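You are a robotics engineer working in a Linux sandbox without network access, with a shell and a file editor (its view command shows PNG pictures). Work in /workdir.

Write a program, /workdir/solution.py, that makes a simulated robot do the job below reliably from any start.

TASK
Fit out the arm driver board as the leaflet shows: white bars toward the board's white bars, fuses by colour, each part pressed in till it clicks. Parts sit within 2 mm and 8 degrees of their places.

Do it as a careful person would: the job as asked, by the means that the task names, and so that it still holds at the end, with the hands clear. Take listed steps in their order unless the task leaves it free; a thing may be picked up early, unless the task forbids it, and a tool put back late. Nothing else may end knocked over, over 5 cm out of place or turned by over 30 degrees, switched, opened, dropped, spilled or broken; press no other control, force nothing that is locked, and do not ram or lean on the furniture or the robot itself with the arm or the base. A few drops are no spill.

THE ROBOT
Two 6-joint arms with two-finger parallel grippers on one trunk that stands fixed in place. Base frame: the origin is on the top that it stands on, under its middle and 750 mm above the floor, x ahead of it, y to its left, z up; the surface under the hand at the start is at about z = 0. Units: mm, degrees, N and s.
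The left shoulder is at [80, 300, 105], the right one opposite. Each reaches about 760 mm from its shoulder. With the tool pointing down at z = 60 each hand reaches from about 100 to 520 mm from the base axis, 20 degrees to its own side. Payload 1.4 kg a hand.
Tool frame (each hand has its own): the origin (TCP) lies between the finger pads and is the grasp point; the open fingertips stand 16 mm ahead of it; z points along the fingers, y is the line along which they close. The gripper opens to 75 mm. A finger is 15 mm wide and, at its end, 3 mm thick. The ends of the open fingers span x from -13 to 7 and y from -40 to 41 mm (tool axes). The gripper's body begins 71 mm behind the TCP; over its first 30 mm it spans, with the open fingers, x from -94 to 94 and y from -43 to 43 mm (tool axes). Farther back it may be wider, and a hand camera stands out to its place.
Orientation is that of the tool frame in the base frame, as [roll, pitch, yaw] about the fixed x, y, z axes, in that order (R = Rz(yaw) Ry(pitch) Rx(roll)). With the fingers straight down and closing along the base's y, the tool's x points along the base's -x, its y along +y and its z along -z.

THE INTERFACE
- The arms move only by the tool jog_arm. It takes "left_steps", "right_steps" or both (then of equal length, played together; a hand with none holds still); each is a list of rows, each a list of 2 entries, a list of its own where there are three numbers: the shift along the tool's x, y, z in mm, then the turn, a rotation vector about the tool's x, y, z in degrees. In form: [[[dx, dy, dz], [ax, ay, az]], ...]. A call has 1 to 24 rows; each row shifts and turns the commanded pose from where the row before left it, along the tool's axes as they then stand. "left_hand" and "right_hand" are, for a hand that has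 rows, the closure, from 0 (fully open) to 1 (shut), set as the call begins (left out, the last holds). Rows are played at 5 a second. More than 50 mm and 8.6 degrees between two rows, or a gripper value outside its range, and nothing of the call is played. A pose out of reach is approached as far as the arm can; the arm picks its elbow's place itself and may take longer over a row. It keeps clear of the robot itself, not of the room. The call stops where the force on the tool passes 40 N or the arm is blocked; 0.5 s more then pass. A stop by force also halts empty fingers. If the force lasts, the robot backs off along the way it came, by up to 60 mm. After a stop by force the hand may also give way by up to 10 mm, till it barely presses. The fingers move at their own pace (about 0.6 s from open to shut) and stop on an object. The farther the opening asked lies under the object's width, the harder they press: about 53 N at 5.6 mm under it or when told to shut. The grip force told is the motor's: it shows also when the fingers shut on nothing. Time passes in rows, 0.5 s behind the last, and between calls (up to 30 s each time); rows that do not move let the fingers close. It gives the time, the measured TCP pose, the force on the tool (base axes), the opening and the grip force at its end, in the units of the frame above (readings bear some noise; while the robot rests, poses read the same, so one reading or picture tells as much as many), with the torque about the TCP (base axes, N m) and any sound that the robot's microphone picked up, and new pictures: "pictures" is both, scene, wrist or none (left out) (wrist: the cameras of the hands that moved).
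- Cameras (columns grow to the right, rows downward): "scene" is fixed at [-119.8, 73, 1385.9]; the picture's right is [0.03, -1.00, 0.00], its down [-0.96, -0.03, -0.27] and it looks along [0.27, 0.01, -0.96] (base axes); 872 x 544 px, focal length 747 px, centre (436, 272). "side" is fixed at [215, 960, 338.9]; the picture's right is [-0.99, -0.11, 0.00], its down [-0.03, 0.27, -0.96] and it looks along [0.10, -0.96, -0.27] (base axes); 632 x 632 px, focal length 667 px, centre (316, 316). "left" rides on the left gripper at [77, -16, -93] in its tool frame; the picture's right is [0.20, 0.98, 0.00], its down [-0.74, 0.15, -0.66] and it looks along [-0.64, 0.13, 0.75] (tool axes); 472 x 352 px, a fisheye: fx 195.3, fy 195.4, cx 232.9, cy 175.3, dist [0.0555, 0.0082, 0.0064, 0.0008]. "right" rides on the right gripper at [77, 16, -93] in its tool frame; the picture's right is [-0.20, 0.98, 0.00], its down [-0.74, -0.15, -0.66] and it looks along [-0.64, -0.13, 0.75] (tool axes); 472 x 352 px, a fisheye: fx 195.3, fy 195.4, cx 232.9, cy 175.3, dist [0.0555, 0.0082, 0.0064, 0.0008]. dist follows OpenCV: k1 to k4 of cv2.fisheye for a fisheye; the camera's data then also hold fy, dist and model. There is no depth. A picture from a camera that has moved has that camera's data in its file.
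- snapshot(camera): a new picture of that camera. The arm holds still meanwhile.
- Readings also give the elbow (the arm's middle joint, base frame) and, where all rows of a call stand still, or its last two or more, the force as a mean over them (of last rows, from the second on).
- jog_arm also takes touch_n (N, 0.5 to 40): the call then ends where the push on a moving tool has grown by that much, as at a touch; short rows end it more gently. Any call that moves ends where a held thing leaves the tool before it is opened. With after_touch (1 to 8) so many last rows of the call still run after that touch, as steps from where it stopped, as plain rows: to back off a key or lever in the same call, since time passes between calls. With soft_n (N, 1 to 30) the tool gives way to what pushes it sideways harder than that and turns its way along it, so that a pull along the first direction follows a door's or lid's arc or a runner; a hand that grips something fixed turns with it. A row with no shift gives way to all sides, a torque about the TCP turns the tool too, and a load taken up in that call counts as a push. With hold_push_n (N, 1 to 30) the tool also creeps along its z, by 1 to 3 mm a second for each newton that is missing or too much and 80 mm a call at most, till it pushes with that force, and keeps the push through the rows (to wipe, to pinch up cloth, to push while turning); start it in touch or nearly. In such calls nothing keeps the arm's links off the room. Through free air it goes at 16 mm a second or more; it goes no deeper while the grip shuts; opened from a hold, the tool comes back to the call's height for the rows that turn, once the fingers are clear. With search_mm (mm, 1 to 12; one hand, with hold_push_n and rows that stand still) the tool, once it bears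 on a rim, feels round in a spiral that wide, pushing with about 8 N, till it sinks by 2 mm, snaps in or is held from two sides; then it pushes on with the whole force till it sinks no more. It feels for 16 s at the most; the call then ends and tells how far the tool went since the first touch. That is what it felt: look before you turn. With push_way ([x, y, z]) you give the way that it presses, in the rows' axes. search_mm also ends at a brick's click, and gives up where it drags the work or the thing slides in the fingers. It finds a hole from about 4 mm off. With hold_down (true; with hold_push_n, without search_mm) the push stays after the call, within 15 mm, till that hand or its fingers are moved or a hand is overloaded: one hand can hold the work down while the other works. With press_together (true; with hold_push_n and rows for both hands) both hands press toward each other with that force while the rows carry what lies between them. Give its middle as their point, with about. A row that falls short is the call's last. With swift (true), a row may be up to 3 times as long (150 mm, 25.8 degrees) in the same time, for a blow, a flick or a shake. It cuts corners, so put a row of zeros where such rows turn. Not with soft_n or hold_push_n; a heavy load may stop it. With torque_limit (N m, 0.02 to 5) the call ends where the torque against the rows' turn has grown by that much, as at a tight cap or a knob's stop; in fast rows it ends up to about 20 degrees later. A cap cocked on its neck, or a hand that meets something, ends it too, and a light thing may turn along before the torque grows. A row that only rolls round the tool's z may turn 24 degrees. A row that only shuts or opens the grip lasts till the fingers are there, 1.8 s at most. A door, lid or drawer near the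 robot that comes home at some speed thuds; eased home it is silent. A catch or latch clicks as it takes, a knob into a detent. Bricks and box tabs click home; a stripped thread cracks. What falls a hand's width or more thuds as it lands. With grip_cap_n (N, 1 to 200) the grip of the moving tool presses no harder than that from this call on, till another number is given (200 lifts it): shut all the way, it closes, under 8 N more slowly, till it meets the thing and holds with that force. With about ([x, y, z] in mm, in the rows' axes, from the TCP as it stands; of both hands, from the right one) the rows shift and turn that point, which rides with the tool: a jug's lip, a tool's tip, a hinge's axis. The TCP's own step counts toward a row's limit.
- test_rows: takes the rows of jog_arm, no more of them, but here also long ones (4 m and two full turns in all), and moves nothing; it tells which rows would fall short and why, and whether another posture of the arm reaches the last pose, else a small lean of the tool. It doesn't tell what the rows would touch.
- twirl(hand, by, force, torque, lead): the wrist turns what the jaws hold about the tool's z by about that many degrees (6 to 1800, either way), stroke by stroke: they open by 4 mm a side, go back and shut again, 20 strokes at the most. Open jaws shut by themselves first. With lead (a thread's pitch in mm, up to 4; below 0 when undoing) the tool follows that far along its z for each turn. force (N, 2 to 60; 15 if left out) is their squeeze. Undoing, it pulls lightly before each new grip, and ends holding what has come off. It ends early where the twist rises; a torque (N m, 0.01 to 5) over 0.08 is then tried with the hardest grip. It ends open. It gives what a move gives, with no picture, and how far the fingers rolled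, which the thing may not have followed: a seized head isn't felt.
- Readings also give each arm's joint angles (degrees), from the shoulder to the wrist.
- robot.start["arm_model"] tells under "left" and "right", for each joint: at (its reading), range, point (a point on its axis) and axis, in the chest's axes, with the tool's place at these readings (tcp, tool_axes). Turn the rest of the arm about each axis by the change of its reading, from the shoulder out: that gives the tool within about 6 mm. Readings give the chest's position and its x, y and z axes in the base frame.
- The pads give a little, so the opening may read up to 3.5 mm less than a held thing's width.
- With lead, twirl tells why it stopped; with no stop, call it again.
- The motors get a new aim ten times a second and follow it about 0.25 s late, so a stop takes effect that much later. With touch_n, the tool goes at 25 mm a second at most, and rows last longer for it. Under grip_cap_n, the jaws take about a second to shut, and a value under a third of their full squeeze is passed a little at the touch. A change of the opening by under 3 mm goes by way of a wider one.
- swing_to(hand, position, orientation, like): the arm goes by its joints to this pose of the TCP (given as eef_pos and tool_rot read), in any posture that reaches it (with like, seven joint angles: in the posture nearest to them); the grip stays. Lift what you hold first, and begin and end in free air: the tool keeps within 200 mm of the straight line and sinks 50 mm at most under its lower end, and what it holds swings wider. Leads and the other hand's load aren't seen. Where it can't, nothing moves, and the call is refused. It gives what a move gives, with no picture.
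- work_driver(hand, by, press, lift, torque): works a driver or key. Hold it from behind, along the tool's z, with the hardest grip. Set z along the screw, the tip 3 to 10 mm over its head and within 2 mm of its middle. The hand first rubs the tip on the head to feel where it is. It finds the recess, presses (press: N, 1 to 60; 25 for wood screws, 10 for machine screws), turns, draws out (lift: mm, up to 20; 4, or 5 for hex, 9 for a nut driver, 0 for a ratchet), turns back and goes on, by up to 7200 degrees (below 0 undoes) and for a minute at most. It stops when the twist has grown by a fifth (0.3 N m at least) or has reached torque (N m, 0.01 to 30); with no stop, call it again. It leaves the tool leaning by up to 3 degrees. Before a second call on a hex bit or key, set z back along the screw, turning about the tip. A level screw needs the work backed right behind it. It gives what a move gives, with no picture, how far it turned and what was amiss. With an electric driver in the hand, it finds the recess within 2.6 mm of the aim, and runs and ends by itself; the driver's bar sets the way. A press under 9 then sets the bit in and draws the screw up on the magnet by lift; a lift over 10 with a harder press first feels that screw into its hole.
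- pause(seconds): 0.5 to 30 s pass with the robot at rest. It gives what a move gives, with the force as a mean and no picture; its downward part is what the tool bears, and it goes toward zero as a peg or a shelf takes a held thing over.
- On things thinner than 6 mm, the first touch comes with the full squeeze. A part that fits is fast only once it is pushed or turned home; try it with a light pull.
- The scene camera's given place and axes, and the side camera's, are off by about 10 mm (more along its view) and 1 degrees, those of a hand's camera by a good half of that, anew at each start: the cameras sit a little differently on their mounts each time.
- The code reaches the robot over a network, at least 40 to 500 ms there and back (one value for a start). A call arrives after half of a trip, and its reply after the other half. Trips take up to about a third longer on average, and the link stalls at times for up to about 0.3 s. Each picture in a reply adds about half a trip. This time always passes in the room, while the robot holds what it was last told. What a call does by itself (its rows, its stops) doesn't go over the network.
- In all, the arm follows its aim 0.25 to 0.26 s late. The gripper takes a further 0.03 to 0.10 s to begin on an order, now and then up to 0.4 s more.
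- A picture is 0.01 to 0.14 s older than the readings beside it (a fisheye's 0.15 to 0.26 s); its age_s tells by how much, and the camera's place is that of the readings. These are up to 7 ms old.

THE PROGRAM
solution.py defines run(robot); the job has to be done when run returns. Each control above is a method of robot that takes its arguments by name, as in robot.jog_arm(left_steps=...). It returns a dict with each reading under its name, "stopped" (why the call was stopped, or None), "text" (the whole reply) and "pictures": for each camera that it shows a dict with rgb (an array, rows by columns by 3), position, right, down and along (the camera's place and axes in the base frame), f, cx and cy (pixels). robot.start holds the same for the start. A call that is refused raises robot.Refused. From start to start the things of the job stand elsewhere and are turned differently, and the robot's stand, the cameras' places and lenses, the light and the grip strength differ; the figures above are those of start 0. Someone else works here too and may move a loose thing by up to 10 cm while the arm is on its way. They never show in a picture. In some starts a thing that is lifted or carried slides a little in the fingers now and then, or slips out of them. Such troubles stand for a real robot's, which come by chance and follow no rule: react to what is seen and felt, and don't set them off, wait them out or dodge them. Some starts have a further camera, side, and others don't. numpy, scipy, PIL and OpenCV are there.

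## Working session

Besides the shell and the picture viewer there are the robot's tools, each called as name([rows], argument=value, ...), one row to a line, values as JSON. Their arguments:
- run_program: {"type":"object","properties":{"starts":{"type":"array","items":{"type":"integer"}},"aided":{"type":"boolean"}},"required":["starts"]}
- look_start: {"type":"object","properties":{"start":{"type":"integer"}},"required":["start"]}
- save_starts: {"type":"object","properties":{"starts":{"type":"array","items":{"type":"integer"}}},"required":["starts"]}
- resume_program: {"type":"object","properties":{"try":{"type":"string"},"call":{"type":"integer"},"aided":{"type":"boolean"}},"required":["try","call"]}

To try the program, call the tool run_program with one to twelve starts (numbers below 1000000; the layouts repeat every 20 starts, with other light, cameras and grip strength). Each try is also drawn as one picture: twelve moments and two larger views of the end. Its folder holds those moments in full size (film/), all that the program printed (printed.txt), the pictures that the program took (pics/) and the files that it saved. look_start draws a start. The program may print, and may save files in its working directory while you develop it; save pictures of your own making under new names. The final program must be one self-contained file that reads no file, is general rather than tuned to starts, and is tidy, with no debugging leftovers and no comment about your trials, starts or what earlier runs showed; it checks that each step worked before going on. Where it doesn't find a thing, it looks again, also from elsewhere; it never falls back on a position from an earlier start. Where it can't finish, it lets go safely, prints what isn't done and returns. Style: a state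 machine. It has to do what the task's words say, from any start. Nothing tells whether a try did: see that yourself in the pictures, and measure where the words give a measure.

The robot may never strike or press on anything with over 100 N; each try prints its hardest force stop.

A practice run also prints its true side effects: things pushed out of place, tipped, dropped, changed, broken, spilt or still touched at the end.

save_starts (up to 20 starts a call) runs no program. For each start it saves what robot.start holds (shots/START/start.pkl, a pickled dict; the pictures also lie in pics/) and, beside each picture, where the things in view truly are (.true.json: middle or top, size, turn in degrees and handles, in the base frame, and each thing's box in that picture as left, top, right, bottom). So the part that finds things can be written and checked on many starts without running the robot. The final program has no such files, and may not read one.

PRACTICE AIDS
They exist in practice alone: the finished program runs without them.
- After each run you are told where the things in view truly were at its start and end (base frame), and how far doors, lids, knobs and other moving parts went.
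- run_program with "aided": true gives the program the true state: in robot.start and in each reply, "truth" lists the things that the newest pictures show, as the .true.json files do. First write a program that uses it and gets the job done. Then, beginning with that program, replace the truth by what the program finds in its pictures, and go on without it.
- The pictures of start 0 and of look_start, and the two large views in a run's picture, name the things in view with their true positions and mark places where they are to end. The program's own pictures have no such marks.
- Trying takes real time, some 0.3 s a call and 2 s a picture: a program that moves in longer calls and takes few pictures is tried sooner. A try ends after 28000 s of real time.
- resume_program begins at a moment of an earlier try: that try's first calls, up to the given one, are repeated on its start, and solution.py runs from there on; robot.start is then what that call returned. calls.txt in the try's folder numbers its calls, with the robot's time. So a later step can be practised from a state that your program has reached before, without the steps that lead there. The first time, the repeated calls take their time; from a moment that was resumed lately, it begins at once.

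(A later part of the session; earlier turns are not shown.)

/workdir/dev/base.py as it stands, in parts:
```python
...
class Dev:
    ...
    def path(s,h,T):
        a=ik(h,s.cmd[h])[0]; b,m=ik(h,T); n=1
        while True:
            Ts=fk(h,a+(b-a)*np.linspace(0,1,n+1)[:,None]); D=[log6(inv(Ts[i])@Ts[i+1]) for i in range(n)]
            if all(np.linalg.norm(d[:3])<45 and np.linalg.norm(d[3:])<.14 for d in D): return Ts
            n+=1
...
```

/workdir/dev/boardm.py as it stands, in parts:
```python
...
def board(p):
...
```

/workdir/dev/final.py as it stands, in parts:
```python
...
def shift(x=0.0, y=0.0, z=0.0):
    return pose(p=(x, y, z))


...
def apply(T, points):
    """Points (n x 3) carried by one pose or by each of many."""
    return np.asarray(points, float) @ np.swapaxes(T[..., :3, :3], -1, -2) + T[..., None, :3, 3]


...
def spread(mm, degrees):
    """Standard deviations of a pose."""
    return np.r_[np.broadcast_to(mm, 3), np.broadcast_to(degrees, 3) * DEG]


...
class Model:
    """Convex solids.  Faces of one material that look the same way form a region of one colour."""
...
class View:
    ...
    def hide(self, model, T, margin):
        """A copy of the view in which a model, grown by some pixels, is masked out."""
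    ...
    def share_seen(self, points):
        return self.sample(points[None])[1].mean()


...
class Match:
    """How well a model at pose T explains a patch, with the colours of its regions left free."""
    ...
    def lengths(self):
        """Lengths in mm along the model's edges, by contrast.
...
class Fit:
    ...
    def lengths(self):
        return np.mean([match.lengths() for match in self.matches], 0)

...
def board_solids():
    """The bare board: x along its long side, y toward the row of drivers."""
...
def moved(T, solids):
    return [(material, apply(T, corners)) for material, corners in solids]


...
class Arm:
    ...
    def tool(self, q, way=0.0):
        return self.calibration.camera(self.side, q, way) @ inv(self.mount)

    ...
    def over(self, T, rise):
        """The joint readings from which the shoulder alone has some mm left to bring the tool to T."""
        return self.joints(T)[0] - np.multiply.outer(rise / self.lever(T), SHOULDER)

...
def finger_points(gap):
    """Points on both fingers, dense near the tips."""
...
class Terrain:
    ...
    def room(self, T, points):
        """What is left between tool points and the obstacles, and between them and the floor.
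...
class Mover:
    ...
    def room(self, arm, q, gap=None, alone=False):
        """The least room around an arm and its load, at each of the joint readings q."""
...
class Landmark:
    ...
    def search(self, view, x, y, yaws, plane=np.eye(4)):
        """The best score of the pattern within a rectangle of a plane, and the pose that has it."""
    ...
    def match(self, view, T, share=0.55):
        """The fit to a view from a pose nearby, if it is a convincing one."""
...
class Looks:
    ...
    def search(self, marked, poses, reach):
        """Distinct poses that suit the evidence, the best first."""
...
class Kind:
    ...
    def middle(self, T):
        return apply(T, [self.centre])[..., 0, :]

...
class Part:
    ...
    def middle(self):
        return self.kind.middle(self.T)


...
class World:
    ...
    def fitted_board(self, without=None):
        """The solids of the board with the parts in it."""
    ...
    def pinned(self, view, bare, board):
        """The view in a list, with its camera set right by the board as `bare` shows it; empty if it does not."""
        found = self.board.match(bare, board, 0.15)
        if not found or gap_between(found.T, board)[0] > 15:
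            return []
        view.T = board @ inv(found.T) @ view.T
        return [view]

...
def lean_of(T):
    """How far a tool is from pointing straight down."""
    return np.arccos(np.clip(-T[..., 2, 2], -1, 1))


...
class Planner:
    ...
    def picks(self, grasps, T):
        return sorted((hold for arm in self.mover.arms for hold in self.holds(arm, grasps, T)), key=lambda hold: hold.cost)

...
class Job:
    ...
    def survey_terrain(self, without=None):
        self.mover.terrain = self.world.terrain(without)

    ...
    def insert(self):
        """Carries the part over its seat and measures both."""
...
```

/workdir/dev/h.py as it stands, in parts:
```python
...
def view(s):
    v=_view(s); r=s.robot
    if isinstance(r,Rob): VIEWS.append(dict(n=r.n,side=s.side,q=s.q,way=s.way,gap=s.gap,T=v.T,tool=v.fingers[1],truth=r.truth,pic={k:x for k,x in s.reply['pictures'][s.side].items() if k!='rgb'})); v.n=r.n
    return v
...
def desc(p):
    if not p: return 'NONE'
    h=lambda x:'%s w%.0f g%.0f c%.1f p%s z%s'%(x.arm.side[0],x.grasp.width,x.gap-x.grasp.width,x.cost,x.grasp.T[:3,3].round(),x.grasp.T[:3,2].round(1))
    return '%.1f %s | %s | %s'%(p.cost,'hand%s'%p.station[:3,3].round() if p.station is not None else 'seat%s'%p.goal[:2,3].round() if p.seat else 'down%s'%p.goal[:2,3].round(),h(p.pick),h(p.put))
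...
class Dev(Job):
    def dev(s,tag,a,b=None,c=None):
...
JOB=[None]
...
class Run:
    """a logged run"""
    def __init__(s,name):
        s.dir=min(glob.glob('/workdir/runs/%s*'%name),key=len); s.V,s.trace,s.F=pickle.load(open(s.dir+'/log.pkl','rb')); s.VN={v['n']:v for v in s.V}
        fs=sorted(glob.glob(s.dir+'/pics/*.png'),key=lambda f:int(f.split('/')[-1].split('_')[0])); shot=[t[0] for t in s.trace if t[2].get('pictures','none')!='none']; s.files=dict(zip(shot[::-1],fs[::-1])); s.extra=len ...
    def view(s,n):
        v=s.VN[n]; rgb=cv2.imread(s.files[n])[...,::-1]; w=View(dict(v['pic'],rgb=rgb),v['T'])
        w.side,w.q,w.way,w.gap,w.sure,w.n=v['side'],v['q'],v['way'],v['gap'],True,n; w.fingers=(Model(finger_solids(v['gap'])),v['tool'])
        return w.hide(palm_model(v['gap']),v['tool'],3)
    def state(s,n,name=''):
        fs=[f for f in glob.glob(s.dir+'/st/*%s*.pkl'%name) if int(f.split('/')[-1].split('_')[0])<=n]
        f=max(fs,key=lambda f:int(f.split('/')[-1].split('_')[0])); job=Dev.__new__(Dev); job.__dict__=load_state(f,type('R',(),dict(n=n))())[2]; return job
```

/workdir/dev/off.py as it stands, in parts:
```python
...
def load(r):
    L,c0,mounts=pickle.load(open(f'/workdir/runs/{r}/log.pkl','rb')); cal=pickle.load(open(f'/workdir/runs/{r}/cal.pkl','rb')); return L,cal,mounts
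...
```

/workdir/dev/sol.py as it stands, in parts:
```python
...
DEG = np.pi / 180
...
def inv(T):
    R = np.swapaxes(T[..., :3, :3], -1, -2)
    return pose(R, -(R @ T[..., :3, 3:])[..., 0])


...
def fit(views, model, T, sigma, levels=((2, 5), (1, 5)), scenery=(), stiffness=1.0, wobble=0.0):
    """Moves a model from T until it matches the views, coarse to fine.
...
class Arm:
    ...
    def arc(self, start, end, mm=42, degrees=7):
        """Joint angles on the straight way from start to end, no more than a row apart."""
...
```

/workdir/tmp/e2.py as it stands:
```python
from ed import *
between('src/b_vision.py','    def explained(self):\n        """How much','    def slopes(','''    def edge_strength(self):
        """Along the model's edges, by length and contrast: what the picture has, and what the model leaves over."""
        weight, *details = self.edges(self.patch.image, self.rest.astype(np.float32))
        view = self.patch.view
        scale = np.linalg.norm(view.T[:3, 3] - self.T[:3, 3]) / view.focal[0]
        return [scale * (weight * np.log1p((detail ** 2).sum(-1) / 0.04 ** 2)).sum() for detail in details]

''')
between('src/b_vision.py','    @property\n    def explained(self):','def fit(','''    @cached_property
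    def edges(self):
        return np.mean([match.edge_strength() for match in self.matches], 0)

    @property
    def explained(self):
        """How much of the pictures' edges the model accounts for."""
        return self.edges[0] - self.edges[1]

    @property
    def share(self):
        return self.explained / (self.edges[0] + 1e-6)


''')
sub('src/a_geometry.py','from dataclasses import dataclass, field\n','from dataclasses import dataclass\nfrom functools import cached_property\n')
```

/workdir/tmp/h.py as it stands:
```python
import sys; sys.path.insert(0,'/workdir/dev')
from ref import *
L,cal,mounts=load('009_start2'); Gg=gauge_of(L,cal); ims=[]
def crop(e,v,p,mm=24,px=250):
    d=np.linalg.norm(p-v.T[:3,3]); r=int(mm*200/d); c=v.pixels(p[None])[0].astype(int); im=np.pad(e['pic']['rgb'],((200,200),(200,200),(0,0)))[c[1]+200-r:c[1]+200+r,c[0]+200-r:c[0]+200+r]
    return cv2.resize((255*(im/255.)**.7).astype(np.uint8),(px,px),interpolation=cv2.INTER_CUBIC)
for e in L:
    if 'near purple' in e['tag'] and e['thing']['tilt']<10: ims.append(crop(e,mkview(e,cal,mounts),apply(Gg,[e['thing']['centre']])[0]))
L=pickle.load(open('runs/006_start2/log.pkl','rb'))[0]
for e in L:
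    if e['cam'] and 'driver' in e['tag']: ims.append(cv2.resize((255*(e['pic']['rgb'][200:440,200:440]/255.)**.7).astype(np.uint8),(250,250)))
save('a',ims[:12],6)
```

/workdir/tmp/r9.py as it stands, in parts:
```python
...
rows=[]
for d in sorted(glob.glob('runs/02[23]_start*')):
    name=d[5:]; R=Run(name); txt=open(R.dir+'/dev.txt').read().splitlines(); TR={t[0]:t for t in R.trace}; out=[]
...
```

```bash
cd /workdir; python3 -c "
import cv2,numpy as np
ims=[cv2.imread('runs/023_start35/m/%s_seated.png'%n) for n in ('446','591','593')]
ims=[cv2.resize(i,None,fx=5,fy=5,interpolation=cv2.INTER_NEAREST) for i in ims]
W=max(i.shape[1] for i in ims)
cv2.imwrite('tmp/s.png',np.vstack([np.pad(i,((0,4),(0,W-i.shape[1]),(0,0))) for i in ims]))
"; cat src/c_models.py | sed -n 1,168p
```

```text
# -------------------------------------------------------------------- models

PAINT = dict(plate=(130, 130, 140), pcb=(15, 100, 60), white=(220, 210, 200), socket=(35, 42, 62), slot=(8, 10, 14),
             red=(175, 28, 28), blue=(30, 90, 175), yellow=(205, 170, 25), green=(48, 142, 62), shade=(50, 55, 45),
             text=(120, 160, 140), steel=(175, 180, 195), brass=(90, 70, 32), purple=(78, 33, 112),
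             alu=(130, 128, 148), black=(20, 18, 24), orange=(220, 122, 35), glass=(12, 14, 20), navy=(31, 68, 130),
             finger=(25, 24, 24), pink=(210, 140, 150), tray=(200, 195, 200), slate=(30, 40, 59),
             paper=(190, 170, 145), table=(160, 162, 155), shadow=(100, 100, 100), print=(165, 85, 30))
PCB_TOP, TRAY_FLOOR = 14.6, 4.0
DRIVER_X, RELAY_X, FUSE_X, PLUG_X = (-66, -22, 22, 66), (43, 78), (-72, -42, -12), (26.1, 66.1)
PCB = block("pcb", 0, 0, 186, 136.4, PCB_TOP - 1.6, PCB_TOP)


def board_solids():
    """The bare board: x along its long side, y toward the row of drivers."""
    solids = [block("plate", 0, 0, 200, 150, 1.6, 7.1), PCB]

    def stand(material, x, y, length, width, top):
        solids.append(block(material, x, y, length, width, PCB_TOP, top))

    def paint(material, x, y, length, width, z=PCB_TOP):
        solids.append(block(material, x, y, length, width, z, z + 0.1))

    for x, lettering in zip(DRIVER_X, (18, 14, 23, 21)):
        stand("socket:driver", x, 41.24, 26.7, 32, 23.0)
        paint("white", x, 20.8, 25.3, 3.5)
        paint("text", x, 61.9, lettering, 4.5)
        for side in (-1, 1):
            paint("slot", x + side * 10.55, 41.24, 2.9, 28.7, 23.0)
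    stand("socket", -56, -5.6, 51.7, 23.7, 23.0)
    paint("white", -86.3, -5.6, 3.5, 22.5)
    stand("socket", 3, -5.6, 24.6, 27.8, 23.0)
    paint("white", 3, -24.2, 23.4, 3.5)
    for side in (-1, 1):
        paint("slot", -56, -5.6 + side * 9.05, 48.2, 2.9, 23.0)
        paint("slot", 3, -5.6 + side * 11.1, 21.1, 2.9, 23.0)
    for x in RELAY_X:
        stand("socket", x, -5.6, 23.6, 16.8, 25.4)
        paint("white", x - 16.1, -5.6, 3.5, 14.7)
        paint("text", x, 7.3, 9, 4.5)
        paint("slot", x - 6.7, -5.6, 3.1, 8, 25.4)
        paint("slot", x + 5.4, -5.6, 8.9, 3.1, 25.4)
    for x in PLUG_X:
        paint("white", x, -58.2, 22.3, 3.5)
        paint("shade", x, -47.6, 20, 8.5)
        for side in (-1, 1):
            stand("green", x + side * 11, -47.6, 1.9, 11.8, 24.9)
            stand("green", x, -47.6 + side * 5.08, 20, 1.63, 24.9)
    for x, colour in zip(FUSE_X, ("red", "blue", "yellow")):
        stand(colour, x, -47.6, 22.1, 9.1, 24.9)
        paint("text", x, -38.8, 14, 4.5)
        for side in (-1, 1):
            paint("shade:" + colour, x + side * 4.6, -47.6, 7.2, 2.7, 24.9)
    for x, y in [*itertools.product((-88, 88), (-62.9, 62.9)), (0, 18.3)]:
        solids.append(disc("steel", x, y, 1.9, PCB_TOP, 16.3))
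    return solids


def moved(T, solids):
    return [(material, apply(T, corners)) for material, corners in solids]


def mark(material, x, y, z):
    return box(material, x, y, (z, z + 0.1))


def pin_rows(apart, length, turned=False):
    """A module's two headers.  As in all parts, z = 0 is at the tips of the pins."""
    solids = [block(material, 0, side * apart / 2, *size) for side in (-1, 1)
              for material, size in (("black", (length, 3.6, 7, 11.9)), ("brass:rough", (length - 2.9, 1.2, 0, 7)))]
    return moved(flat_pose(0, 0, turned * np.pi / 2), solids)


def driver_solids():
    return pin_rows(21.2, 29, True) + [
        block("purple", 0, 0, 25.9, 33, 11.9, 13.5), block("alu:rough", 0, 3.8, 16.8, 16, 13.5, 28),
        mark("white", (-12.3, 12.3), (-16.2, -10.8), 13.5), disc("steel", -5.9, -7.7, 1.9, 13.5, 15)]


def processor_solids():
    return pin_rows(18.2, 49.5) + [
        block("slate", 0, 0, 55, 23.5, 11.9, 13.5), block("steel", 8.1, 0, 23.7, 15.9, 13.5, 16.2),
        block("steel:plug", -23, 0, 8.4, 8.4, 13.5, 16.1), mark("white", (-15.7, -10.3), (-11.15, 11.15), 13.5)]


def display_solids():
    return pin_rows(22.4, 21.2) + [
        block("navy", 0, 0, 33.8, 32.8, 11.9, 13.5), block("glass", 0, 3.3, 32, 22.1, 13.5, 15.5),
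        mark("white", (-15.3, 15.3), (-15.8, -10.3), 13.5)]


def relay_solids():
    return [block("orange", 0, 0, 22.5, 15.5, 9, 33.6), mark("white", (-10.9, -5.5), (-7.3, 7.3), 33.6),
            *(mark("print", x, (-2.2, 2.2), 33.6) for x in ((-2.4, 3.4), (5.2, 8.8))),
            block("steel:mirror", -6.7, 0, 1.2, 6.3, 0, 9), block("steel:wide:mirror", 5.4, 0, 7, 1.2, 0, 9)]


def plug_solids():
    solids = [block("green", 0, 0, 21.5, 13.5, 8.4, 23), block("green:tongue", 0, 0, 17.6, 6.9, 0, 8.4),
              mark("white", (-10.2, 10.2), (-6.4, -2), 23)]
    for x in (-7.5, -2.5, 2.5, 7.5):
        solids += [disc("steel", x, 2.8, 1.8, 23, 23.2), block("black", x, -6.75, 3.2, 0.2, 11, 15.6)]
    return solids


def fuse_solids(colour):
    return [block(colour, 0, 0, 18.4, 4, 6.6, 16.8), block(colour + ":cap", 0, 0, 19.2, 5.1, 16.8, 18.8),
            mark(colour + ":rough", (-4, 4), (-2.1, 2.1), 18.8), *(block("steel", x, 0, 5.6, 0.9, 0, 6.6) for x in (-4.6, 4.6))]


def holder(x, y, length, width, top, slots, turned=False):
    """A block in a tray; slots are (x, y, length, width)."""
    solids = [block("pink", 0, 0, length, width, TRAY_FLOOR, top)] + [block("shade", *s, top, top + 0.1) for s in slots]
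    return moved(flat_pose(x, y, turned * np.pi / 2), solids)


def modules_tray_solids():
    solids = holder(-26.03, 75.36, 27, 29.9, 11.9, [(0, y, 21.1, 2.3) for y in (-11.1, 11.1)])
    solids += holder(65.8, 74.47, 53.9, 26.1, 11.9, [(0, y, 48.2, 2.3) for y in (-9.05, 9.05)])
    for x, y in itertools.product((-17.98, 66.29), (-89.32, -9.39)):
        solids += holder(x, y, 29.2, 33.8, 11.9, [(x, 0, 2.3, 28.7) for x in (-10.55, 10.55)], x > 0 and y < -50)
    return solids


def fuse_tray_solids():
    solids = []
    for x in (-71.8, 8):
        solids += holder(x, 71.86, 25.4, 19, 14.5, [(-6.7, 0, 2.6, 7.5), (5.4, 0, 8.4, 2.6)], x > 0)
        solids.append(block("shade:well", x, -5.85, 19.6, 8.2, TRAY_FLOOR, TRAY_FLOOR + 0.1))
        for side in (-1, 1):
            solids += holder(x + side * 11.4, -5.85, 3.2, 13.6, 13.6, []) + holder(x, side * 5.45 - 5.85, 19.6, 2.7, 13.6, [])
    for x in (-76.7, -12.28, 52.14):
        solids += holder(x, -82.16, 23.7, 11, 13.6, [(x, 0, 6.8, 2.2) for x in (-4.6, 4.6)])
    return solids


TRAY_BOTTOM = block("tray", 0, 0, 274.7, 291.7, 0, TRAY_FLOOR)
TRAY_RIM = [block("tray:rim", side * x, side * y, length, width, 0, 9.5) for side in (-1, 1)
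            for x, y, length, width in ((138.67, 0, 2.7, 285), (0, 147.2, 268, 2.7))]
TRAY_CARD = block("paper", 0, 147.7, 91.6, 2, TRAY_FLOOR, 40.5)


# The leaflet's green pictures, x along its lower edge and y up its slope, and the slices that cover its stand.
LEAFLET_PICTURES = ((-152, 196, 80, 45), (-52, 196, 80, 45), (48, 193, 80, 48), (157, 200, 84, 76),
                    (-155, 65, 94, 85), (-58, 55, 90, 80), (49, 74, 80, 46), (150, 69, 90, 67))
LEAFLET_SLOPE = pose(rot(0, 60 * DEG))
LEAFLET_SLICES = [box("paper", (-218, 218), (y - 8, 200), (0, min(1.73 * y + 14, 270)))[1] for y in range(0, 156, 6)]

# Sections of a finger: z, the two ends in x, the inner face, the outer face at the low and at the high x.
TIP = 15.0
FINGER = ((13.8, -6.0, 5.85, 0, 2, 2.75), (-7.2, -24.4, 5.4, 0.3, 5, 6.5), (-24, -40.5, 5.9, 1.8, 8, 11.7),
          (-39, -57.8, 5.6, 2.5, 13, 18.6), (-55, -88, 7.7, 2.7, 17, 22.1))


def finger_solids(gap):
    return [(f"finger:{side}{k}",
             np.array([(x, side * (gap / 2 + y), z) for z, low, high, inner, thin, thick in FINGER[k:k + 2]
                       for x, y in ((low, inner), (high, inner), (high, thick), (low, thin))]))
            for side in (-1, 1) for k in range(len(FINGER) - 1)]


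def palm_model(gap):
    """What else of the gripper shows in its own camera."""
    roots = [box("finger", (-88, 9), (side * gap / 2, side * (gap / 2 + 23)), (-72, -54)) for side in (-1, 1)]
    return Model(roots + [box("finger", (-94, 13), (y, y + 31), (-85, -67)) for y in (-62, -31, 0, 31)])
```

```bash
cd /workdir; export OMP_NUM_THREADS=1 OPENBLAS_NUM_THREADS=1; PAD=3 python3 tmp/crop.py 023_start35 446,591,593
```

```text
(no output)
```

View /workdir/tmp/s.png

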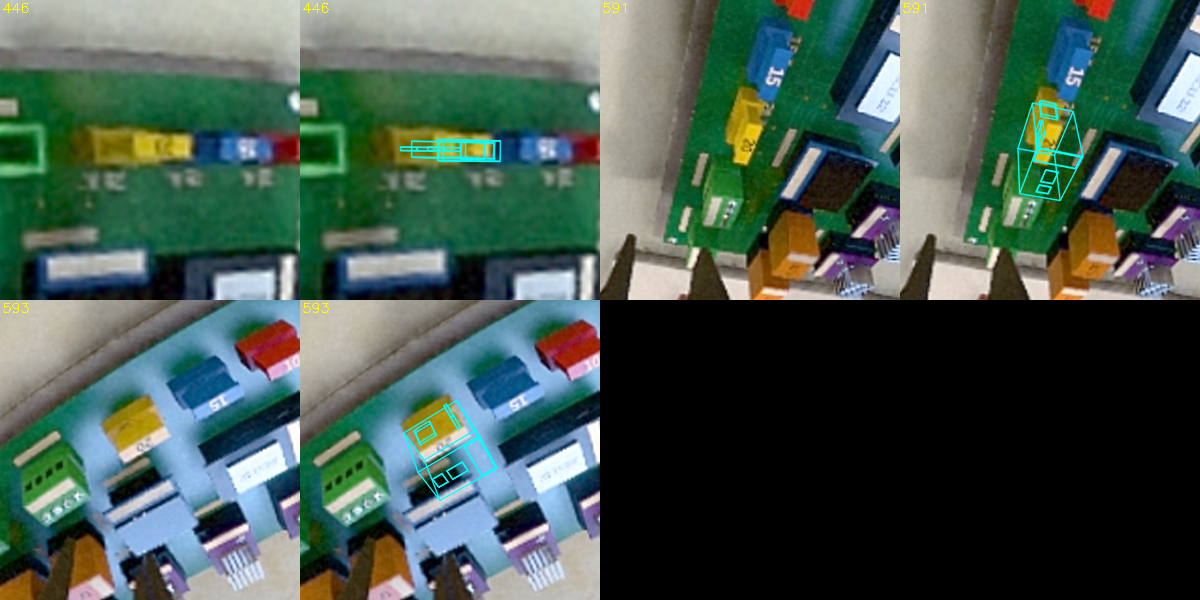

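```bash
cd /workdir; export OMP_NUM_THREADS=1 OPENBLAS_NUM_THREADS=1; cat > tmp/e1.py <<'E'
import sys; sys.path.insert(0,'dev')
from h import *
import re
out=[]
for name in sys.argv[2:]:
    r=Run(name); txt=open(r.dir+'/dev.txt').read()
    ns=[int(m) for m in re.findall(r'^\[(\d+) .*\] choose',txt,re.M)]
    seated=sorted({f[0] for f in r.F if f[1]=='seated'})
    for n in seated[::2]:
        if n not in ns: continue
        job=r.state(n,'choose'); w=job.world
        if job.board is None: continue
        vs=[r.view(k) for k in (n-1,n) if k in r.VN]
        vs=[v.hide(*v.fingers,4) for v in vs]
        JOB[0]=None
        views=[p for v in vs for p in w.pinned(v,v,job.board)]
        for seat in w.seats:
            kind,T=seat.kind,job.board@seat.T
            vv=[v for v in views if v.share_seen(apply(T,kind.corners))>0.9]
            if not vv: continue
            sc=[(Model(w.fitted_board(seat)),job.board)]
            f=fit(vv,kind.model,T,spread((0.6,0.6,3),1),((2,3),(1,6)),sc,2,0.3)
            out.append((name,n,kind.name,seat.taken,len(vv),f.support,f.merit,f.explained,f.lengths[2],(inv(T)@f.T)[2,3],f.agreement,f.share))
pickle.dump(out,open(sys.argv[1],'wb'))
E
time (python3 tmp/e1.py tmp/e1a.pkl 023_start35 023_start27 023_start29 023_start33 023_start22 & python3 tmp/e1.py tmp/e1b.pkl 023_start32 023_start37 023_start24 023_start26 023_start20; wait)
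python3 - <<'E'
import pickle,numpy as np
np.set_printoptions(precision=2,suppress=True,linewidth=170)
o=pickle.load(open('/workdir/tmp/e1a.pkl','rb'))+pickle.load(open('/workdir/tmp/e1b.pkl','rb'))
for k in sorted({x[2] for x in o}):
    for t in (True,False):
        a=np.array([x[5:] for x in o if x[2]==k and x[3]==t])
        if len(a): print(k[:9].ljust(9),t,len(a),'sup',np.percentile(a[:,0],[0,5,50,95,100]),'merit',np.percentile(a[:,1],[0,5,50,95,100]).round(),'ex',np.percentile(a[:,2],[0,5,50,95,100]).round())
E
```

```text
blue fuse True 31 sup [0.09 0.19 0.57 0.71 0.72] merit [ 58. 158. 315. 449. 496.] ex [ 70.  96. 223. 327. 355.]
blue fuse False 35 sup [-0.05 -0.01  0.3   0.52  0.64] merit [-230. -189.  146.  319.  417.] ex [ 40.  67. 158. 301. 355.]
display   True 70 sup [0.35 0.45 0.65 0.8  0.83] merit [ 644. 1265. 1842. 2531. 2819.] ex [ 308.  844. 1132. 1442. 1652.]
driver    True 177 sup [0.31 0.55 0.67 0.77 0.84] merit [ 137.  904. 1269. 1706. 2156.] ex [ 164.  515.  722.  943. 1168.]
driver    False 71 sup [-0.03  0.02  0.13  0.42  0.48] merit [-714. -539. -253.  204.  624.] ex [-184.  -76.   65.  295.  464.]
plug      True 43 sup [0.46 0.48 0.56 0.68 0.73] merit [ 625.  801. 1021. 1300. 1380.] ex [418. 534. 684. 950. 994.]
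plug      False 88 sup [-0.08 -0.    0.15  0.37  0.49] merit [-588. -480.  -72.  463.  664.] ex [-264.  -92.  159.  484.  623.]
processor True 48 sup [0.34 0.38 0.64 0.78 0.78] merit [ 677. 1303. 2442. 3690. 4122.] ex [ 523.  924. 1590. 2477. 2668.]
processor False 10 sup [0.06 0.08 0.15 0.21 0.23] merit [-1181.  -949.  -451.   -46.    74.] ex [-288. -173.  100.  328.  383.]
red fuse  True 36 sup [0.17 0.27 0.61 0.74 0.75] merit [-104.  198.  338.  548.  632.] ex [ -1. 122. 212. 338. 353.]
red fuse  False 30 sup [-0.14 -0.07  0.23  0.66  0.67] merit [-358. -276.  111.  330.  395.] ex [ 14.  51. 149. 345. 499.]
relay     True 23 sup [0.54 0.54 0.64 0.76 0.77] merit [ 983. 1180. 1314. 1572. 1631.] ex [ 599.  617.  827.  999. 1043.]
relay     False 115 sup [-0.05 -0.    0.08  0.16  0.22] merit [-864. -639. -378.  -94.  199.] ex [-244.  -97.   74.  246.  524.]
yellow fu True 32 sup [0.22 0.28 0.42 0.63 0.76] merit [212. 257. 315. 495. 520.] ex [180. 195. 270. 377. 440.]
yellow fu False 36 sup [-0.01  0.03  0.2   0.42  0.5 ] merit [-236. -148.  106.  293.  324.] ex [-21.  56. 189. 287. 327.]
real	1m44.574s
user	2m28.310s
sys	0m4.667s
```

```bash
cd /workdir; export OMP_NUM_THREADS=1 OPENBLAS_NUM_THREADS=1; python3 - <<'E'
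s=open('tmp/e1.py').read()
s=s.replace("            if not vv: continue\n","            if not vv or kind.keyed: continue\n")
s=s.replace("            out.append(","""            S=[x for x in board_solids() if np.linalg.norm(x[1].mean(0)[:2]-seat.T[:2,3])<7]; rest=[x for x in w.fitted_board(seat) if np.linalg.norm(x[1].mean(0)[:2]-seat.T[:2,3])>=7]
            S=moved(inv(seat.T),S); sc2=[(Model(rest),job.board)]
            a,b=(fit(vv,Model(m),T,spread(0.6,1),((1,5),),sc2,2,0.3) for m in (S+kind.solids,S))
            ce=sum(Match(m.patch,kind.model,shift(z=-500)@T,2).cost-m.cost for m in f.matches)/len(vv)
            out.append((name,n,kind.name,seat.taken,len(vv),f.support,a.merit-b.merit,ce,a.support-b.support)); continue
            out.append(""")
open('tmp/e2.py','w').write(s)
E
time (python3 tmp/e2.py tmp/e1a.pkl 023_start35 023_start27 023_start29 023_start33 023_start22 & python3 tmp/e2.py tmp/e1b.pkl 023_start32 023_start37 023_start24 023_start26 023_start20; wait)
python3 - <<'E'
import pickle,numpy as np
np.set_printoptions(precision=2,suppress=True,linewidth=190)
o=pickle.load(open('/workdir/tmp/e1a.pkl','rb'))+pickle.load(open('/workdir/tmp/e1b.pkl','rb'))
for k in sorted({x[2] for x in o}):
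    for t in (True,False):
        a=np.array([x[5:] for x in o if x[2]==k and x[3]==t])
        if len(a): print(k[:9].ljust(9),t,len(a),'dmerit',np.percentile(a[:,1],[0,5,50,95,100]).round(),'dcost',np.percentile(a[:,2],[0,5,50,95,100]).round(),'dsup',np.percentile(a[:,3],[0,5,50,95,100]))
E
```

```text
blue fuse True 31 dmerit [ 86. 146. 331. 619. 732.] dcost [ -59.   73.  396.  738. 1300.] dsup [-0.06  0.01  0.14  0.3   0.38]
blue fuse False 35 dmerit [-941. -709. -101.   19.   86.] dcost [-204. -179.  -93.   59.  465.] dsup [-0.39 -0.35  0.07  0.28  0.5 ]
red fuse  True 36 dmerit [ 68. 127. 316. 662. 743.] dcost [-104.  -41.  292.  799.  857.] dsup [-0.1   0.02  0.13  0.28  0.31]
red fuse  False 30 dmerit [-931. -742. -254. -108.  -95.] dcost [-706. -339.  -95.  -11.    9.] dsup [-0.44 -0.33 -0.03  0.17  0.22]
yellow fu True 32 dmerit [243. 255. 433. 676. 699.] dcost [ 123.  216.  448.  826. 1181.] dsup [0.01 0.05 0.14 0.27 0.28]
yellow fu False 36 dmerit [-952. -640. -206.  -97.  -48.] dcost [-365. -244. -119.  -11.   48.] dsup [-0.39 -0.32  0.01  0.09  0.26]
real	1m53.939s
user	2m2.468s
sys	0m4.675s
```

```bash
cd /workdir; export OMP_NUM_THREADS=1 OPENBLAS_NUM_THREADS=1; sed -i 's/ or kind.keyed: continue/: continue/; s/<7\]/<12]/; s/>=7\]/>=12]/' tmp/e2.py
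time (python3 tmp/e2.py tmp/e1a.pkl 023_start35 023_start27 023_start29 023_start33 023_start22 & python3 tmp/e2.py tmp/e1b.pkl 023_start32 023_start37 023_start24 023_start26 023_start20; wait)
python3 - <<'E'
import pickle,numpy as np
np.set_printoptions(precision=2,suppress=True,linewidth=190)
o=pickle.load(open('/workdir/tmp/e1a.pkl','rb'))+pickle.load(open('/workdir/tmp/e1b.pkl','rb'))
for k in sorted({x[2] for x in o}):
    for t in (True,False):
        a=np.array([x[5:] for x in o if x[2]==k and x[3]==t])
        if len(a): print(k[:9].ljust(9),t,len(a),'dmerit',np.percentile(a[:,1],[0,5,50,95,100]).round(),'dcost',np.percentile(a[:,2],[0,5,50,95,100]).round())
E
```

```text
blue fuse True 31 dmerit [ 99. 133. 333. 518. 680.] dcost [ -59.   73.  396.  738. 1300.]
blue fuse False 35 dmerit [-1012.  -769.  -219.    42.    94.] dcost [-204. -179.  -93.   59.  465.]
display   True 70 dmerit [ 719. 1678. 2757. 4510. 5822.] dcost [ 565.  861. 1665. 3291. 4283.]
driver    True 177 dmerit [ -76. 1013. 1628. 2209. 2438.] dcost [-202.  275. 1348. 3373. 4493.]
driver    False 71 dmerit [-1456. -1305.  -932.  -624.  -404.] dcost [-598. -420.  -92.  371.  640.]
plug      True 43 dmerit [ 745.  824. 1207. 1563. 1879.] dcost [ 221.  401.  846. 1420. 1593.]
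plug      False 88 dmerit [-1560. -1320.  -652.   -87.   246.] dcost [-856. -536. -321. -120.   44.]
processor True 48 dmerit [ 737. 1806. 3177. 5355. 5947.] dcost [ 134.  736. 2464. 5698. 6216.]
processor False 10 dmerit [-2156. -2056. -1379. -1134. -1042.] dcost [-966. -941. -562. -233. -157.]
red fuse  True 36 dmerit [ 31. 117. 285. 667. 709.] dcost [-104.  -41.  292.  799.  857.]
red fuse  False 30 dmerit [-923. -792. -352. -122.  -96.] dcost [-706. -339.  -95.  -11.    9.]
relay     True 23 dmerit [1142. 1233. 1546. 1921. 1926.] dcost [-198. -144. 1282. 2460. 3864.]
relay     False 115 dmerit [-1535. -1434.  -927.  -486.  -266.] dcost [-1239.  -877.  -401.  -117.    34.]
yellow fu True 32 dmerit [ 83. 159. 436. 691. 761.] dcost [ 123.  216.  448.  826. 1181.]
yellow fu False 36 dmerit [-1087.  -628.  -312.   -69.   -22.] dcost [-365. -244. -119.  -11.   48.]
real	2m56.083s
user	4m20.783s
sys	0m4.550s
```

```bash
cd /workdir; cat > tmp/k1.py <<'E'
import re,glob,sys
rows=[]
for d in sorted(glob.glob('runs/02[0-9]_start*')):
    try: L=open(d+'/dev.txt').read().split('\n')
    except: continue
    plan=None
    for i,l in enumerate(L):
        if l.startswith('   plan'): plan=l
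        m=re.match(r'\[(\d+) .*\] (pick|drag) (.*)',l)
        if m:
            j=i+1; body=[]
            while j<len(L) and not L[j].startswith('['): body.append(L[j]); j+=1
            bad=[b.strip()[3:] for b in body if '**' in b and 'another way' not in b]
            if m[2]=='drag': rows.append((d[5:],int(m[1]),m[3],'DRAG',0,0,'',''.join(bad[1:]))); continue
            p=plan.split('|')[1]; w,g,c=re.search(r'w(\d+) g(\d+) c([\d.]+)',p).groups()
            rows.append((d[5:],int(m[1]),m[3],int(w),int(g),float(c),p[p.index('p['):],'; '.join(bad)))
import numpy as np
F=[r for r in rows if 'fuse' in r[2] and r[3]!='DRAG']
for w in (4,18,19):
  for lo,hi in ((0,1),(1,1.5),(1.5,2),(2,2.5),(2.5,3),(3,4),(4,20)):
    a=[r for r in F if r[3]==w and lo<=r[5]<hi]
    if a: print('fuse w',w,'cost',lo,hi,len(a),'failed',sum(bool(r[7]) for r in a))
for w in (18,19):
  for g in (5,8,12):
    a=[r for r in F if r[3]==w and r[4]==g]; print('w',w,'g',g,len(a),sum(bool(r[7]) for r in a))
O=[r for r in rows if 'fuse' not in r[2] and r[3]!='DRAG']
print('others',len(O),sum(bool(r[7]) for r in O))
for r in rows:
    if r[3]=='DRAG' or r[7]: print(r[0],r[1],r[2][:6],*r[3:6],r[6],r[7][:60])
E
python3 tmp/k1.py
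```

```text
fuse w 18 cost 0 1 69 failed 8
fuse w 18 cost 1 1.5 12 failed 4
fuse w 18 cost 1.5 2 11 failed 4
fuse w 18 cost 2 2.5 8 failed 2
fuse w 18 cost 2.5 3 5 failed 3
fuse w 18 cost 3 4 2 failed 0
fuse w 19 cost 1 1.5 4 failed 0
fuse w 19 cost 1.5 2 1 failed 1
fuse w 19 cost 3 4 1 failed 1
fuse w 19 cost 4 20 4 failed 4
w 18 g 5 5 1
w 18 g 8 23 8
w 18 g 12 79 12
w 19 g 5 3 3
w 19 g 8 5 2
w 19 g 12 2 1
others 266 24
021_start12 338 driver 33 12 1.0 p[-10.   0.   9.] z[1.  0.  0.3]  339 it has moved
021_start12 387 red fu 18 12 1.2 p[ 0. 13.  6.] z[ 0.  -0.9  0.5]  388 pick: out of reach
021_start12 465 blue f 18 8 1.0 p[ 0. 14.  9.] z[ 0. -1.  0.]  471 the fingers stopped at 0.0 mm, not at 18.4 mm
021_start4 376 red fu 18 8 1.8 p[  0. -14.  13.] z[ 0.   1.  -0.3]  389 the fingers stopped at 0.0 mm, not at 18.4 mm
021_start8 32 displa 34 12 0.3 p[ 0. -1. 24.] z[ 0.  0. -1.]  37 the fingers stopped at 0.0 mm, not at 33.8 mm
022_start14 257 blue f 18 12 0.2 p[  0. -14.   9.] z[0. 1. 0.]  258 it has moved
022_start14 315 yellow DRAG 0 0  
022_start15 197 red fu 19 5 4.1 p[  6. -13.   9.] z[-0.5  0.9  0. ]  203 pick: stopped in row 3 (right hand): the force on the to
022_start15 212 red fu 18 12 2.8 p[ 0. 13.  0.] z[ 0.  -0.9  0.5]  220 the fingers stopped at 2.5 mm, not at 18.4 mm
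022_start3 243 red fu 18 8 0.7 p[ 0. 14.  4.] z[ 0.  -1.   0.3]  250 the fingers stopped at 0.0 mm, not at 18.4 mm
022_start3 254 red fu 18 12 1.5 p[ 0. 14.  4.] z[ 0.  -1.   0.3]  259 the fingers stopped at 0.0 mm, not at 18.4 mm
022_start3 354 blue f 18 12 0.6 p[ 0. 14.  8.] z[ 0. -1.  0.]  356 it has moved
022_start3 392 yellow 18 12 2.5 p[  0. -14.  17.] z[ 0.   1.  -0.3]  406 the fingers did not get to their place
022_start5 31 displa DRAG 0 0  
022_start5 40 displa DRAG 0 0  
022_start5 403 blue f 18 12 0.8 p[ 0. 14.  8.] z[ 0. -1.  0.]  415 the fingers did not get to their place
022_start7 440 plug 22 12 0.3 p[ 0. -9. 22.] z[ 0.   1.  -0.3]  441 it has moved
022_start7 550 relay 22 12 0.5 p[ 0.  8. 18.] z[ 0.  -1.  -0.3]  551 it has moved
022_start7 553 relay 22 12 0.3 p[ 0.  9. 16.] z[ 0. -1. -0.]  554 it has moved
022_start7 556 relay 22 12 0.3 p[ 0.  9. 16.] z[ 0. -1. -0.]  557 it has moved
022_start7 559 relay 22 12 0.3 p[ 0.  9. 16.] z[ 0. -1. -0.]  560 it has moved
022_start7 562 relay 22 12 0.4 p[ 0.  8. 18.] z[ 0.  -1.  -0.3]  563 it has moved
022_start7 565 relay 22 12 0.3 p[ 0.  9. 16.] z[ 0. -1. -0.]  566 it has moved
022_start7 568 relay 22 12 0.4 p[ 0.  8. 18.] z[ 0.  -1.  -0.3]  569 it has moved
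022_start7 571 relay 22 12 0.4 p[ 0.  8. 18.] z[ 0.  -1.  -0.3]  572 it has moved
022_start7 574 relay 22 12 0.5 p[ 0.  8. 18.] z[ 0.  -1.  -0.3]  575 it has moved
022_start7 577 relay 22 12 0.4 p[ 0.  8. 18.] z[ 0.  -1.  -0.3]  578 it has moved
022_start7 580 relay 22 12 0.4 p[ 0.  8. 18.] z[ 0.  -1.  -0.3]  581 it has moved
022_start7 583 relay 22 12 0.3 p[ 0.  9. 16.] z[ 0. -1. -0.]  584 it has moved
022_start9 180 driver 17 12 2.6 p[ 0. 13. 30.] z[ 0.  -0.7 -0.7]  181 it has moved
022_start9 184 driver DRAG 0 0  
022_start9 201 driver 17 12 2.1 p[ 0. 13. 30.] z[ 0.  -0.7 -0.7]  202 it has moved
022_start9 204 driver 17 12 2.6 p[ 0. 13. 30.] z[ 0.  -0.7 -0.7]  205 it has moved
022_start9 215 driver 17 12 1.8 p[ 0. 13. 30.] z[ 0.  -0.7 -0.7]  216 it has moved
022_start9 219 driver 17 12 1.9 p[ 0. 13. 30.] z[ 0.  -0.7 -0.7]  220 it has moved
022_start9 222 driver 17 12 3.1 p[ 0. 13. 30.] z[ 0.  -0.7 -0.7]  223 it has moved
022_start9 225 driver DRAG 0 0  
023_start22 215 red fu 18 12 0.4 p[  0. -14.  12.] z[ 0.   1.  -0.3]  218 the fingers did not get to their place
023_start22 271 blue f 18 12 1.6 p[ 0. 13.  0.] z[ 0.  -0.9  0.5]  281 the fingers did not get to their place
023_start22 341 yellow 18 8 0.7 p[  0. -14.   4.] z[0.  1.  0.3]  344 the fingers did not get to their place
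023_start22 349 yellow 18 8 0.4 p[ 0. 14.  8.] z[ 0. -1.  0.]  352 the fingers did not get to their place
023_start24 216 red fu 18 5 2.2 p[ 0. 14.  9.] z[ 0. -1.  0.]  227 the fingers did not get to their place
023_start24 232 red fu 18 8 1.9 p[ 0. 14.  5.] z[ 0.  -1.   0.3]  243 the fingers did not get to their place
023_start24 248 red fu 18 8 2.8 p[ 0. 14. 11.] z[ 0.  -1.  -0.3]  254 the fingers did not get to their place
023_start29 180 driver DRAG 0 0  
023_start29 190 driver DRAG 0 0  
023_start29 202 driver DRAG 0 0  
023_start29 213 driver DRAG 0 0  
023_start29 345 yellow 19 8 1.9 p[ -0. -14.   9.] z[0. 1. 0.]  349 the fingers stopped at 0.0 mm, not at 18.8 mm
023_start32 99 driver 17 12 0.5 p[ 0. -2. 30.] z[ 0.   0.5 -0.9]  104 the fingers stopped at 24.4 mm, not at 16.8 mm
023_start32 220 red fu 18 12 1.2 p[ 0. 13.  6.] z[ 0.  -0.9  0.5]  222 pick: out of reach
023_start32 361 red fu 18 12 0.2 p[ 0. 14.  8.] z[ 0. -1.  0.]  366 the fingers stopped at 0.0 mm, not at 18.4 mm
023_start32 383 blue f 18 8 2.4 p[ 0. 14.  4.] z[ 0.  -1.   0.3]  394 the fingers did not get to their place
023_start32 628 relay 16 12 0.3 p[ 2.  0. 34.] z[ 0.  0. -1.]  635 the fingers stopped at 0.0 mm, not at 15.5 mm
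023_start35 60 proces 24 5 2.4 p[-1.  0. 24.] z[ 0.  0. -1.]  66 the fingers stopped at 14.8 mm, not at 23.5 mm
023_start35 179 red fu 19 8 3.5 p[-6. 13.  9.] z[ 0.5 -0.9  0. ]  182 the fingers did not get to their place
023_start35 189 red fu 19 12 4.5 p[-6. 13.  9.] z[ 0.5 -0.9  0. ]  193 the fingers stopped at 12.5 mm, not at 18.8 mm
023_start35 198 red fu 19 5 6.2 p[  6. -13.   9.] z[-0.5  0.9  0. ]  202 the fingers stopped at 11.4 mm, not at 18.8 mm
023_start35 207 red fu 19 5 6.2 p[-3. 14.  9.] z[ 0.3 -1.   0. ]  218 the fingers did not get to their place
023_start35 222 red fu DRAG 0 0  
023_start35 376 yellow 18 12 1.3 p[ 0. 14. 11.] z[ 0.  -1.  -0.3]  387 the fingers did not get to their place
```

```bash
cd /workdir; export OMP_NUM_THREADS=1 OPENBLAS_NUM_THREADS=1; cat > tmp/k2.py <<'E'
import sys; sys.path.insert(0,'dev')
from h import *
import re
for d in sorted(glob.glob('runs/02[23]_start*')):
    if not os.path.exists(d+'/log.pkl'): continue
    r=Run(d[5:]); L=open(d+'/dev.txt').read().split('\n')
    for i,l in enumerate(L):
        if l.startswith('   plan'): plan=l
        m=re.match(r'\[(\d+) .*\] decide',l)
        if m: nd=int(m[1])
        m=re.match(r'\[(\d+) .*\] pick (.* fuse)',l)
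        if m:
            j=i+1; body=[]
            while j<len(L) and not L[j].startswith('['): body.append(L[j]); j+=1
            bad=[b.strip()[3:] for b in body if '**' in b and 'another way' not in b]
            if bad and ('moved' in bad[0] or 'reach' in bad[0]): continue
            try: job=r.state(nd,'decide')
            except Exception as e: continue
            part=job.part; job.survey_terrain(part); want=plan.split('|')[1].strip()
            h=lambda x:'%s w%.0f g%.0f p%s z%s'%(x.arm.side[0],x.grasp.width,x.gap-x.grasp.width,x.grasp.T[:3,3].round(),x.grasp.T[:3,2].round(1))
            P=[x for x in job.planner.picks(part.kind.grasps,part.T) if h(x)==re.sub(r' c[\d.]+','',want)]
            if not P: continue
            x=P[0]; arm=x.arm; tool=part.T@x.grasp.T; pts=finger_points(x.gap); t=job.mover.terrain
            way=shift(z=1.5)@np.array([tool,tool@shift(z=-8),tool@shift(z=-20),shift(z=12)@tool])
            b0=t.room(way,pts)[0].min(); arc=np.array([arm.tool(arm.over(tool,k)) for k in (3,5)]); b1=t.room(arc,pts)[0].min()
            dv=(inv(tool)@arc[1])[:3,3]
            if b0<6 or bad: print(d[5:].replace('_start','/'),m[1],'w%.0f g%.0f c%.1f'%(x.grasp.width,x.gap-x.grasp.width,x.cost),'room %.1f arc %.1f'%(b0,b1),dv.round(1),'lean %.0f z %.1f'%(lean_of(tool)/DEG,part.middle[2]),(bad or [''])[0][4:40])
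E
python3 tmp/k2.py 2>&1 | sort -k7,7n | cut -c1-140
```

```text
022/3 392 w18 g12 c2.5 room -0.2 arc -0.0 [-0.7  1.3 -4.3] lean 15 z 6.7 the fingers did not get to their pla
022/3 410 w18 g5 c2.5 room -0.1 arc -0.1 [-0.5 -0.2 -4.6] lean 8 z 7.7 
023/24 232 w18 g8 c1.9 room -0.1 arc 0.8 [-1.  -1.8 -4.3] lean 16 z 6.4 the fingers did not get to their pla
023/29 265 w18 g5 c2.3 room -0.1 arc -1.6 [-0.5 -1.7 -4.4] lean 3 z 6.5 
023/35 189 w19 g12 c3.5 room -0.1 arc 0.9 [ 0.4  1.1 -4.7] lean 31 z 6.3 the fingers stopped at 12.5 mm, not 
022/21 313 w18 g8 c1.6 room -0.0 arc 1.0 [-1.5 -0.2 -4.6] lean 4 z 6.3 
023/22 271 w18 g12 c1.6 room 0.0 arc 1.1 [-2.1 -1.1 -4.3] lean 8 z 9.8 the fingers did not get to their pla
023/29 363 w18 g8 c1.6 room -0.0 arc 1.0 [ 0.6  1.9 -4.2] lean 2 z 6.6 
023/35 179 w19 g8 c3.5 room 0.0 arc 2.1 [ 0.3  1.2 -4.6] lean 29 z 6.3 the fingers did not get to their pla
023/35 235 w18 g5 c3.3 room -0.0 arc 1.2 [-3.3 -1.7 -2.8] lean 33 z 6.3 
022/15 197 w19 g5 c4.1 room 0.1 arc 1.1 [ 0.4  1.2 -4.6] lean 30 z 6.2 pick: stopped in row 3 (right hand):
023/24 216 w18 g5 c2.2 room 0.1 arc 1.1 [-0.4  1.7 -4.3] lean 3 z 6.3 the fingers did not get to their pla
023/24 248 w18 g8 c1.8 room 0.1 arc 1.1 [-1.2  1.7 -4.3] lean 13 z 6.5 the fingers did not get to their pla
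023/35 198 w19 g5 c4.2 room 0.1 arc 1.5 [ 0.4  1.4 -4.5] lean 33 z 6.7 the fingers stopped at 11.4 mm, not 
023/35 207 w19 g5 c3.2 room 0.1 arc 1.3 [-0.7  1.5 -4.4] lean 16 z 6.4 the fingers did not get to their pla
023/20 167 w18 g12 c1.3 room 0.2 arc 0.2 [-0.4  1.5 -4.8] lean 4 z 7.1 
023/22 286 w18 g12 c1.4 room 0.5 arc 1.7 [-2.  -1.1 -4.4] lean 6 z 10.2 
023/32 229 w18 g12 c1.4 room 0.6 arc 2.1 [-3.1  0.8 -3.6] lean 15 z 6.8 
023/24 259 w18 g8 c1.4 room 1.0 arc 1.1 [-0.6  1.7 -4.3] lean 2 z 7.0 
023/24 366 w18 g12 c1.9 room 1.2 arc 1.9 [-0.9  0.1 -4.7] lean 26 z 2.3 
023/29 345 w19 g8 c1.9 room 1.2 arc 3.0 [-0.8  0.9 -4.7] lean 7 z 7.8 the fingers stopped at 0.0 mm, not a
022/5 403 w18 g12 c0.8 room 1.4 arc 0.8 [-1.4  2.1 -4. ] lean 2 z 6.9 the fingers did not get to their pla
022/21 407 w18 g12 c0.5 room 2.2 arc 1.7 [-0.1  1.7 -4.3] lean 5 z 2.6 
022/21 352 w18 g12 c0.6 room 2.4 arc 4.9 [-1.  -0.  -4.6] lean 10 z 6.5 
023/32 400 w18 g8 c1.5 room 2.4 arc 2.4 [-3.   2.  -2.9] lean 34 z 6.4 
022/15 233 w18 g5 c1.2 room 2.5 arc 2.6 [ 0.5  1.7 -4.4] lean 6 z 6.4 
022/5 419 w18 g12 c0.6 room 2.5 arc 1.7 [-1.7  2.3 -3.8] lean 13 z 6.4 
023/32 383 w18 g8 c0.9 room 2.5 arc 5.0 [-2.5  1.7 -3.7] lean 16 z 6.7 the fingers did not get to their pla
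023/37 241 w18 g8 c0.6 room 2.6 arc 2.4 [-1.7  0.1 -4.5] lean 4 z 6.2 
022/15 267 w18 g12 c0.3 room 2.8 arc 0.9 [-0.3 -2.2 -4. ] lean 4 z 6.3 
022/13 258 w18 g12 c0.3 room 2.9 arc 3.7 [-0.3 -0.9 -4.9] lean 3 z 2.3 
022/3 254 w18 g12 c0.5 room 3.1 arc 3.8 [-1.8 -0.6 -4.3] lean 16 z 6.7 the fingers stopped at 0.0 mm, not a
023/33 272 w18 g12 c0.2 room 3.2 arc 4.9 [-1.5  0.3 -4.5] lean 2 z 6.5 
022/3 358 w18 g12 c0.2 room 3.3 arc 3.2 [-0.5  1.  -4.9] lean 2 z 2.6 
022/13 300 w18 g12 c0.4 room 3.5 arc 2.6 [-2.  -0.4 -4.2] lean 3 z 6.2 
023/22 349 w18 g8 c0.4 room 3.5 arc 1.2 [-0.1 -2.8 -3.7] lean 1 z 2.4 the fingers did not get to their pla
022/14 218 w18 g12 c0.4 room 3.7 arc 2.5 [-1.7 -0.7 -4.6] lean 11 z 2.2 
023/27 328 w18 g8 c0.5 room 3.9 arc 4.3 [ 0.4 -1.  -4.8] lean 3 z 6.4 
022/15 317 w18 g12 c0.2 room 4.2 arc 5.7 [-0.3 -1.  -4.7] lean 6 z 2.4 
022/3 243 w18 g8 c0.7 room 4.5 arc 4.9 [-2.  -0.6 -4.1] lean 19 z 6.3 the fingers stopped at 0.0 mm, not a
022/7 249 w18 g12 c0.6 room 4.7 arc 4.8 [-0.4 -0.9 -4.9] lean 3 z 6.3 
023/33 323 w18 g8 c0.5 room 4.7 arc 4.0 [-0.6 -0.4 -4.7] lean 10 z 6.3 
022/13 244 w18 g12 c0.2 room 4.8 arc 4.8 [-1.3  0.3 -4.5] lean 2 z 6.3 
022/3 263 w18 g12 c0.5 room 4.8 arc 5.6 [-2.  -0.4 -4.2] lean 18 z 6.5 
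022/5 370 w18 g8 c0.4 room 4.8 arc 4.8 [-0.1 -1.4 -4.6] lean 3 z 6.2 
023/20 259 w18 g12 c0.2 room 4.8 arc 8.3 [-0.4 -2.2 -4.4] lean 4 z 6.2 
023/29 310 w18 g8 c0.4 room 4.8 arc 2.3 [ 0.1 -2.7 -3.4] lean 5 z 2.2 
023/32 478 w18 g12 c0.2 room 4.8 arc 4.4 [-1.6 -0.4 -4.7] lean 2 z 6.8 
023/33 339 w18 g12 c0.7 room 4.8 arc 6.3 [-0.4 -0.3 -5. ] lean 6 z 2.4 
023/35 412 w18 g8 c0.4 room 4.8 arc 3.3 [-0.6 -1.1 -4.7] lean 4 z 6.3 
023/37 314 w18 g12 c0.2 room 4.8 arc 4.8 [ 0.2  2.1 -4.1] lean 5 z 6.5 
023/22 341 w18 g8 c0.7 room 4.9 arc 2.5 [-0.1 -2.6 -3.3] lean 17 z 2.3 the fingers did not get to their pla
023/26 256 w18 g12 c1.1 room 4.9 arc 4.9 [-3.9  0.7 -2.3] lean 35 z 6.3 
023/35 336 w18 g8 c0.4 room 4.9 arc 2.5 [ 0.5 -2.  -4.2] lean 3 z 6.2 
023/22 360 w18 g8 c1.7 room 5.0 arc 5.0 [-3.1 -0.4 -3.7] lean 34 z 2.2 
023/27 312 w18 g12 c0.2 room 5.2 arc 5.5 [ 0.3 -2.1 -4.2] lean 2 z 6.3 
022/7 360 w18 g12 c0.2 room 5.6 arc 8.2 [-0.5 -1.  -4.9] lean 4 z 6.2 
023/22 215 w18 g12 c0.4 room 9.1 arc 9.9 [-1.3 -0.2 -4.9] lean 11 z 6.2 the fingers did not get to their pla
023/35 376 w18 g12 c1.3 room 19.8 arc 20.4 [-1.7  0.2 -4.6] lean 12 z 2.5 the fingers did not get to their pla
023/32 361 w18 g12 c0.2 room 25.4 arc 24.0 [ 0.1  1.1 -4.8] lean 3 z 2.2 the fingers stopped at 0.0 mm, not a
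```

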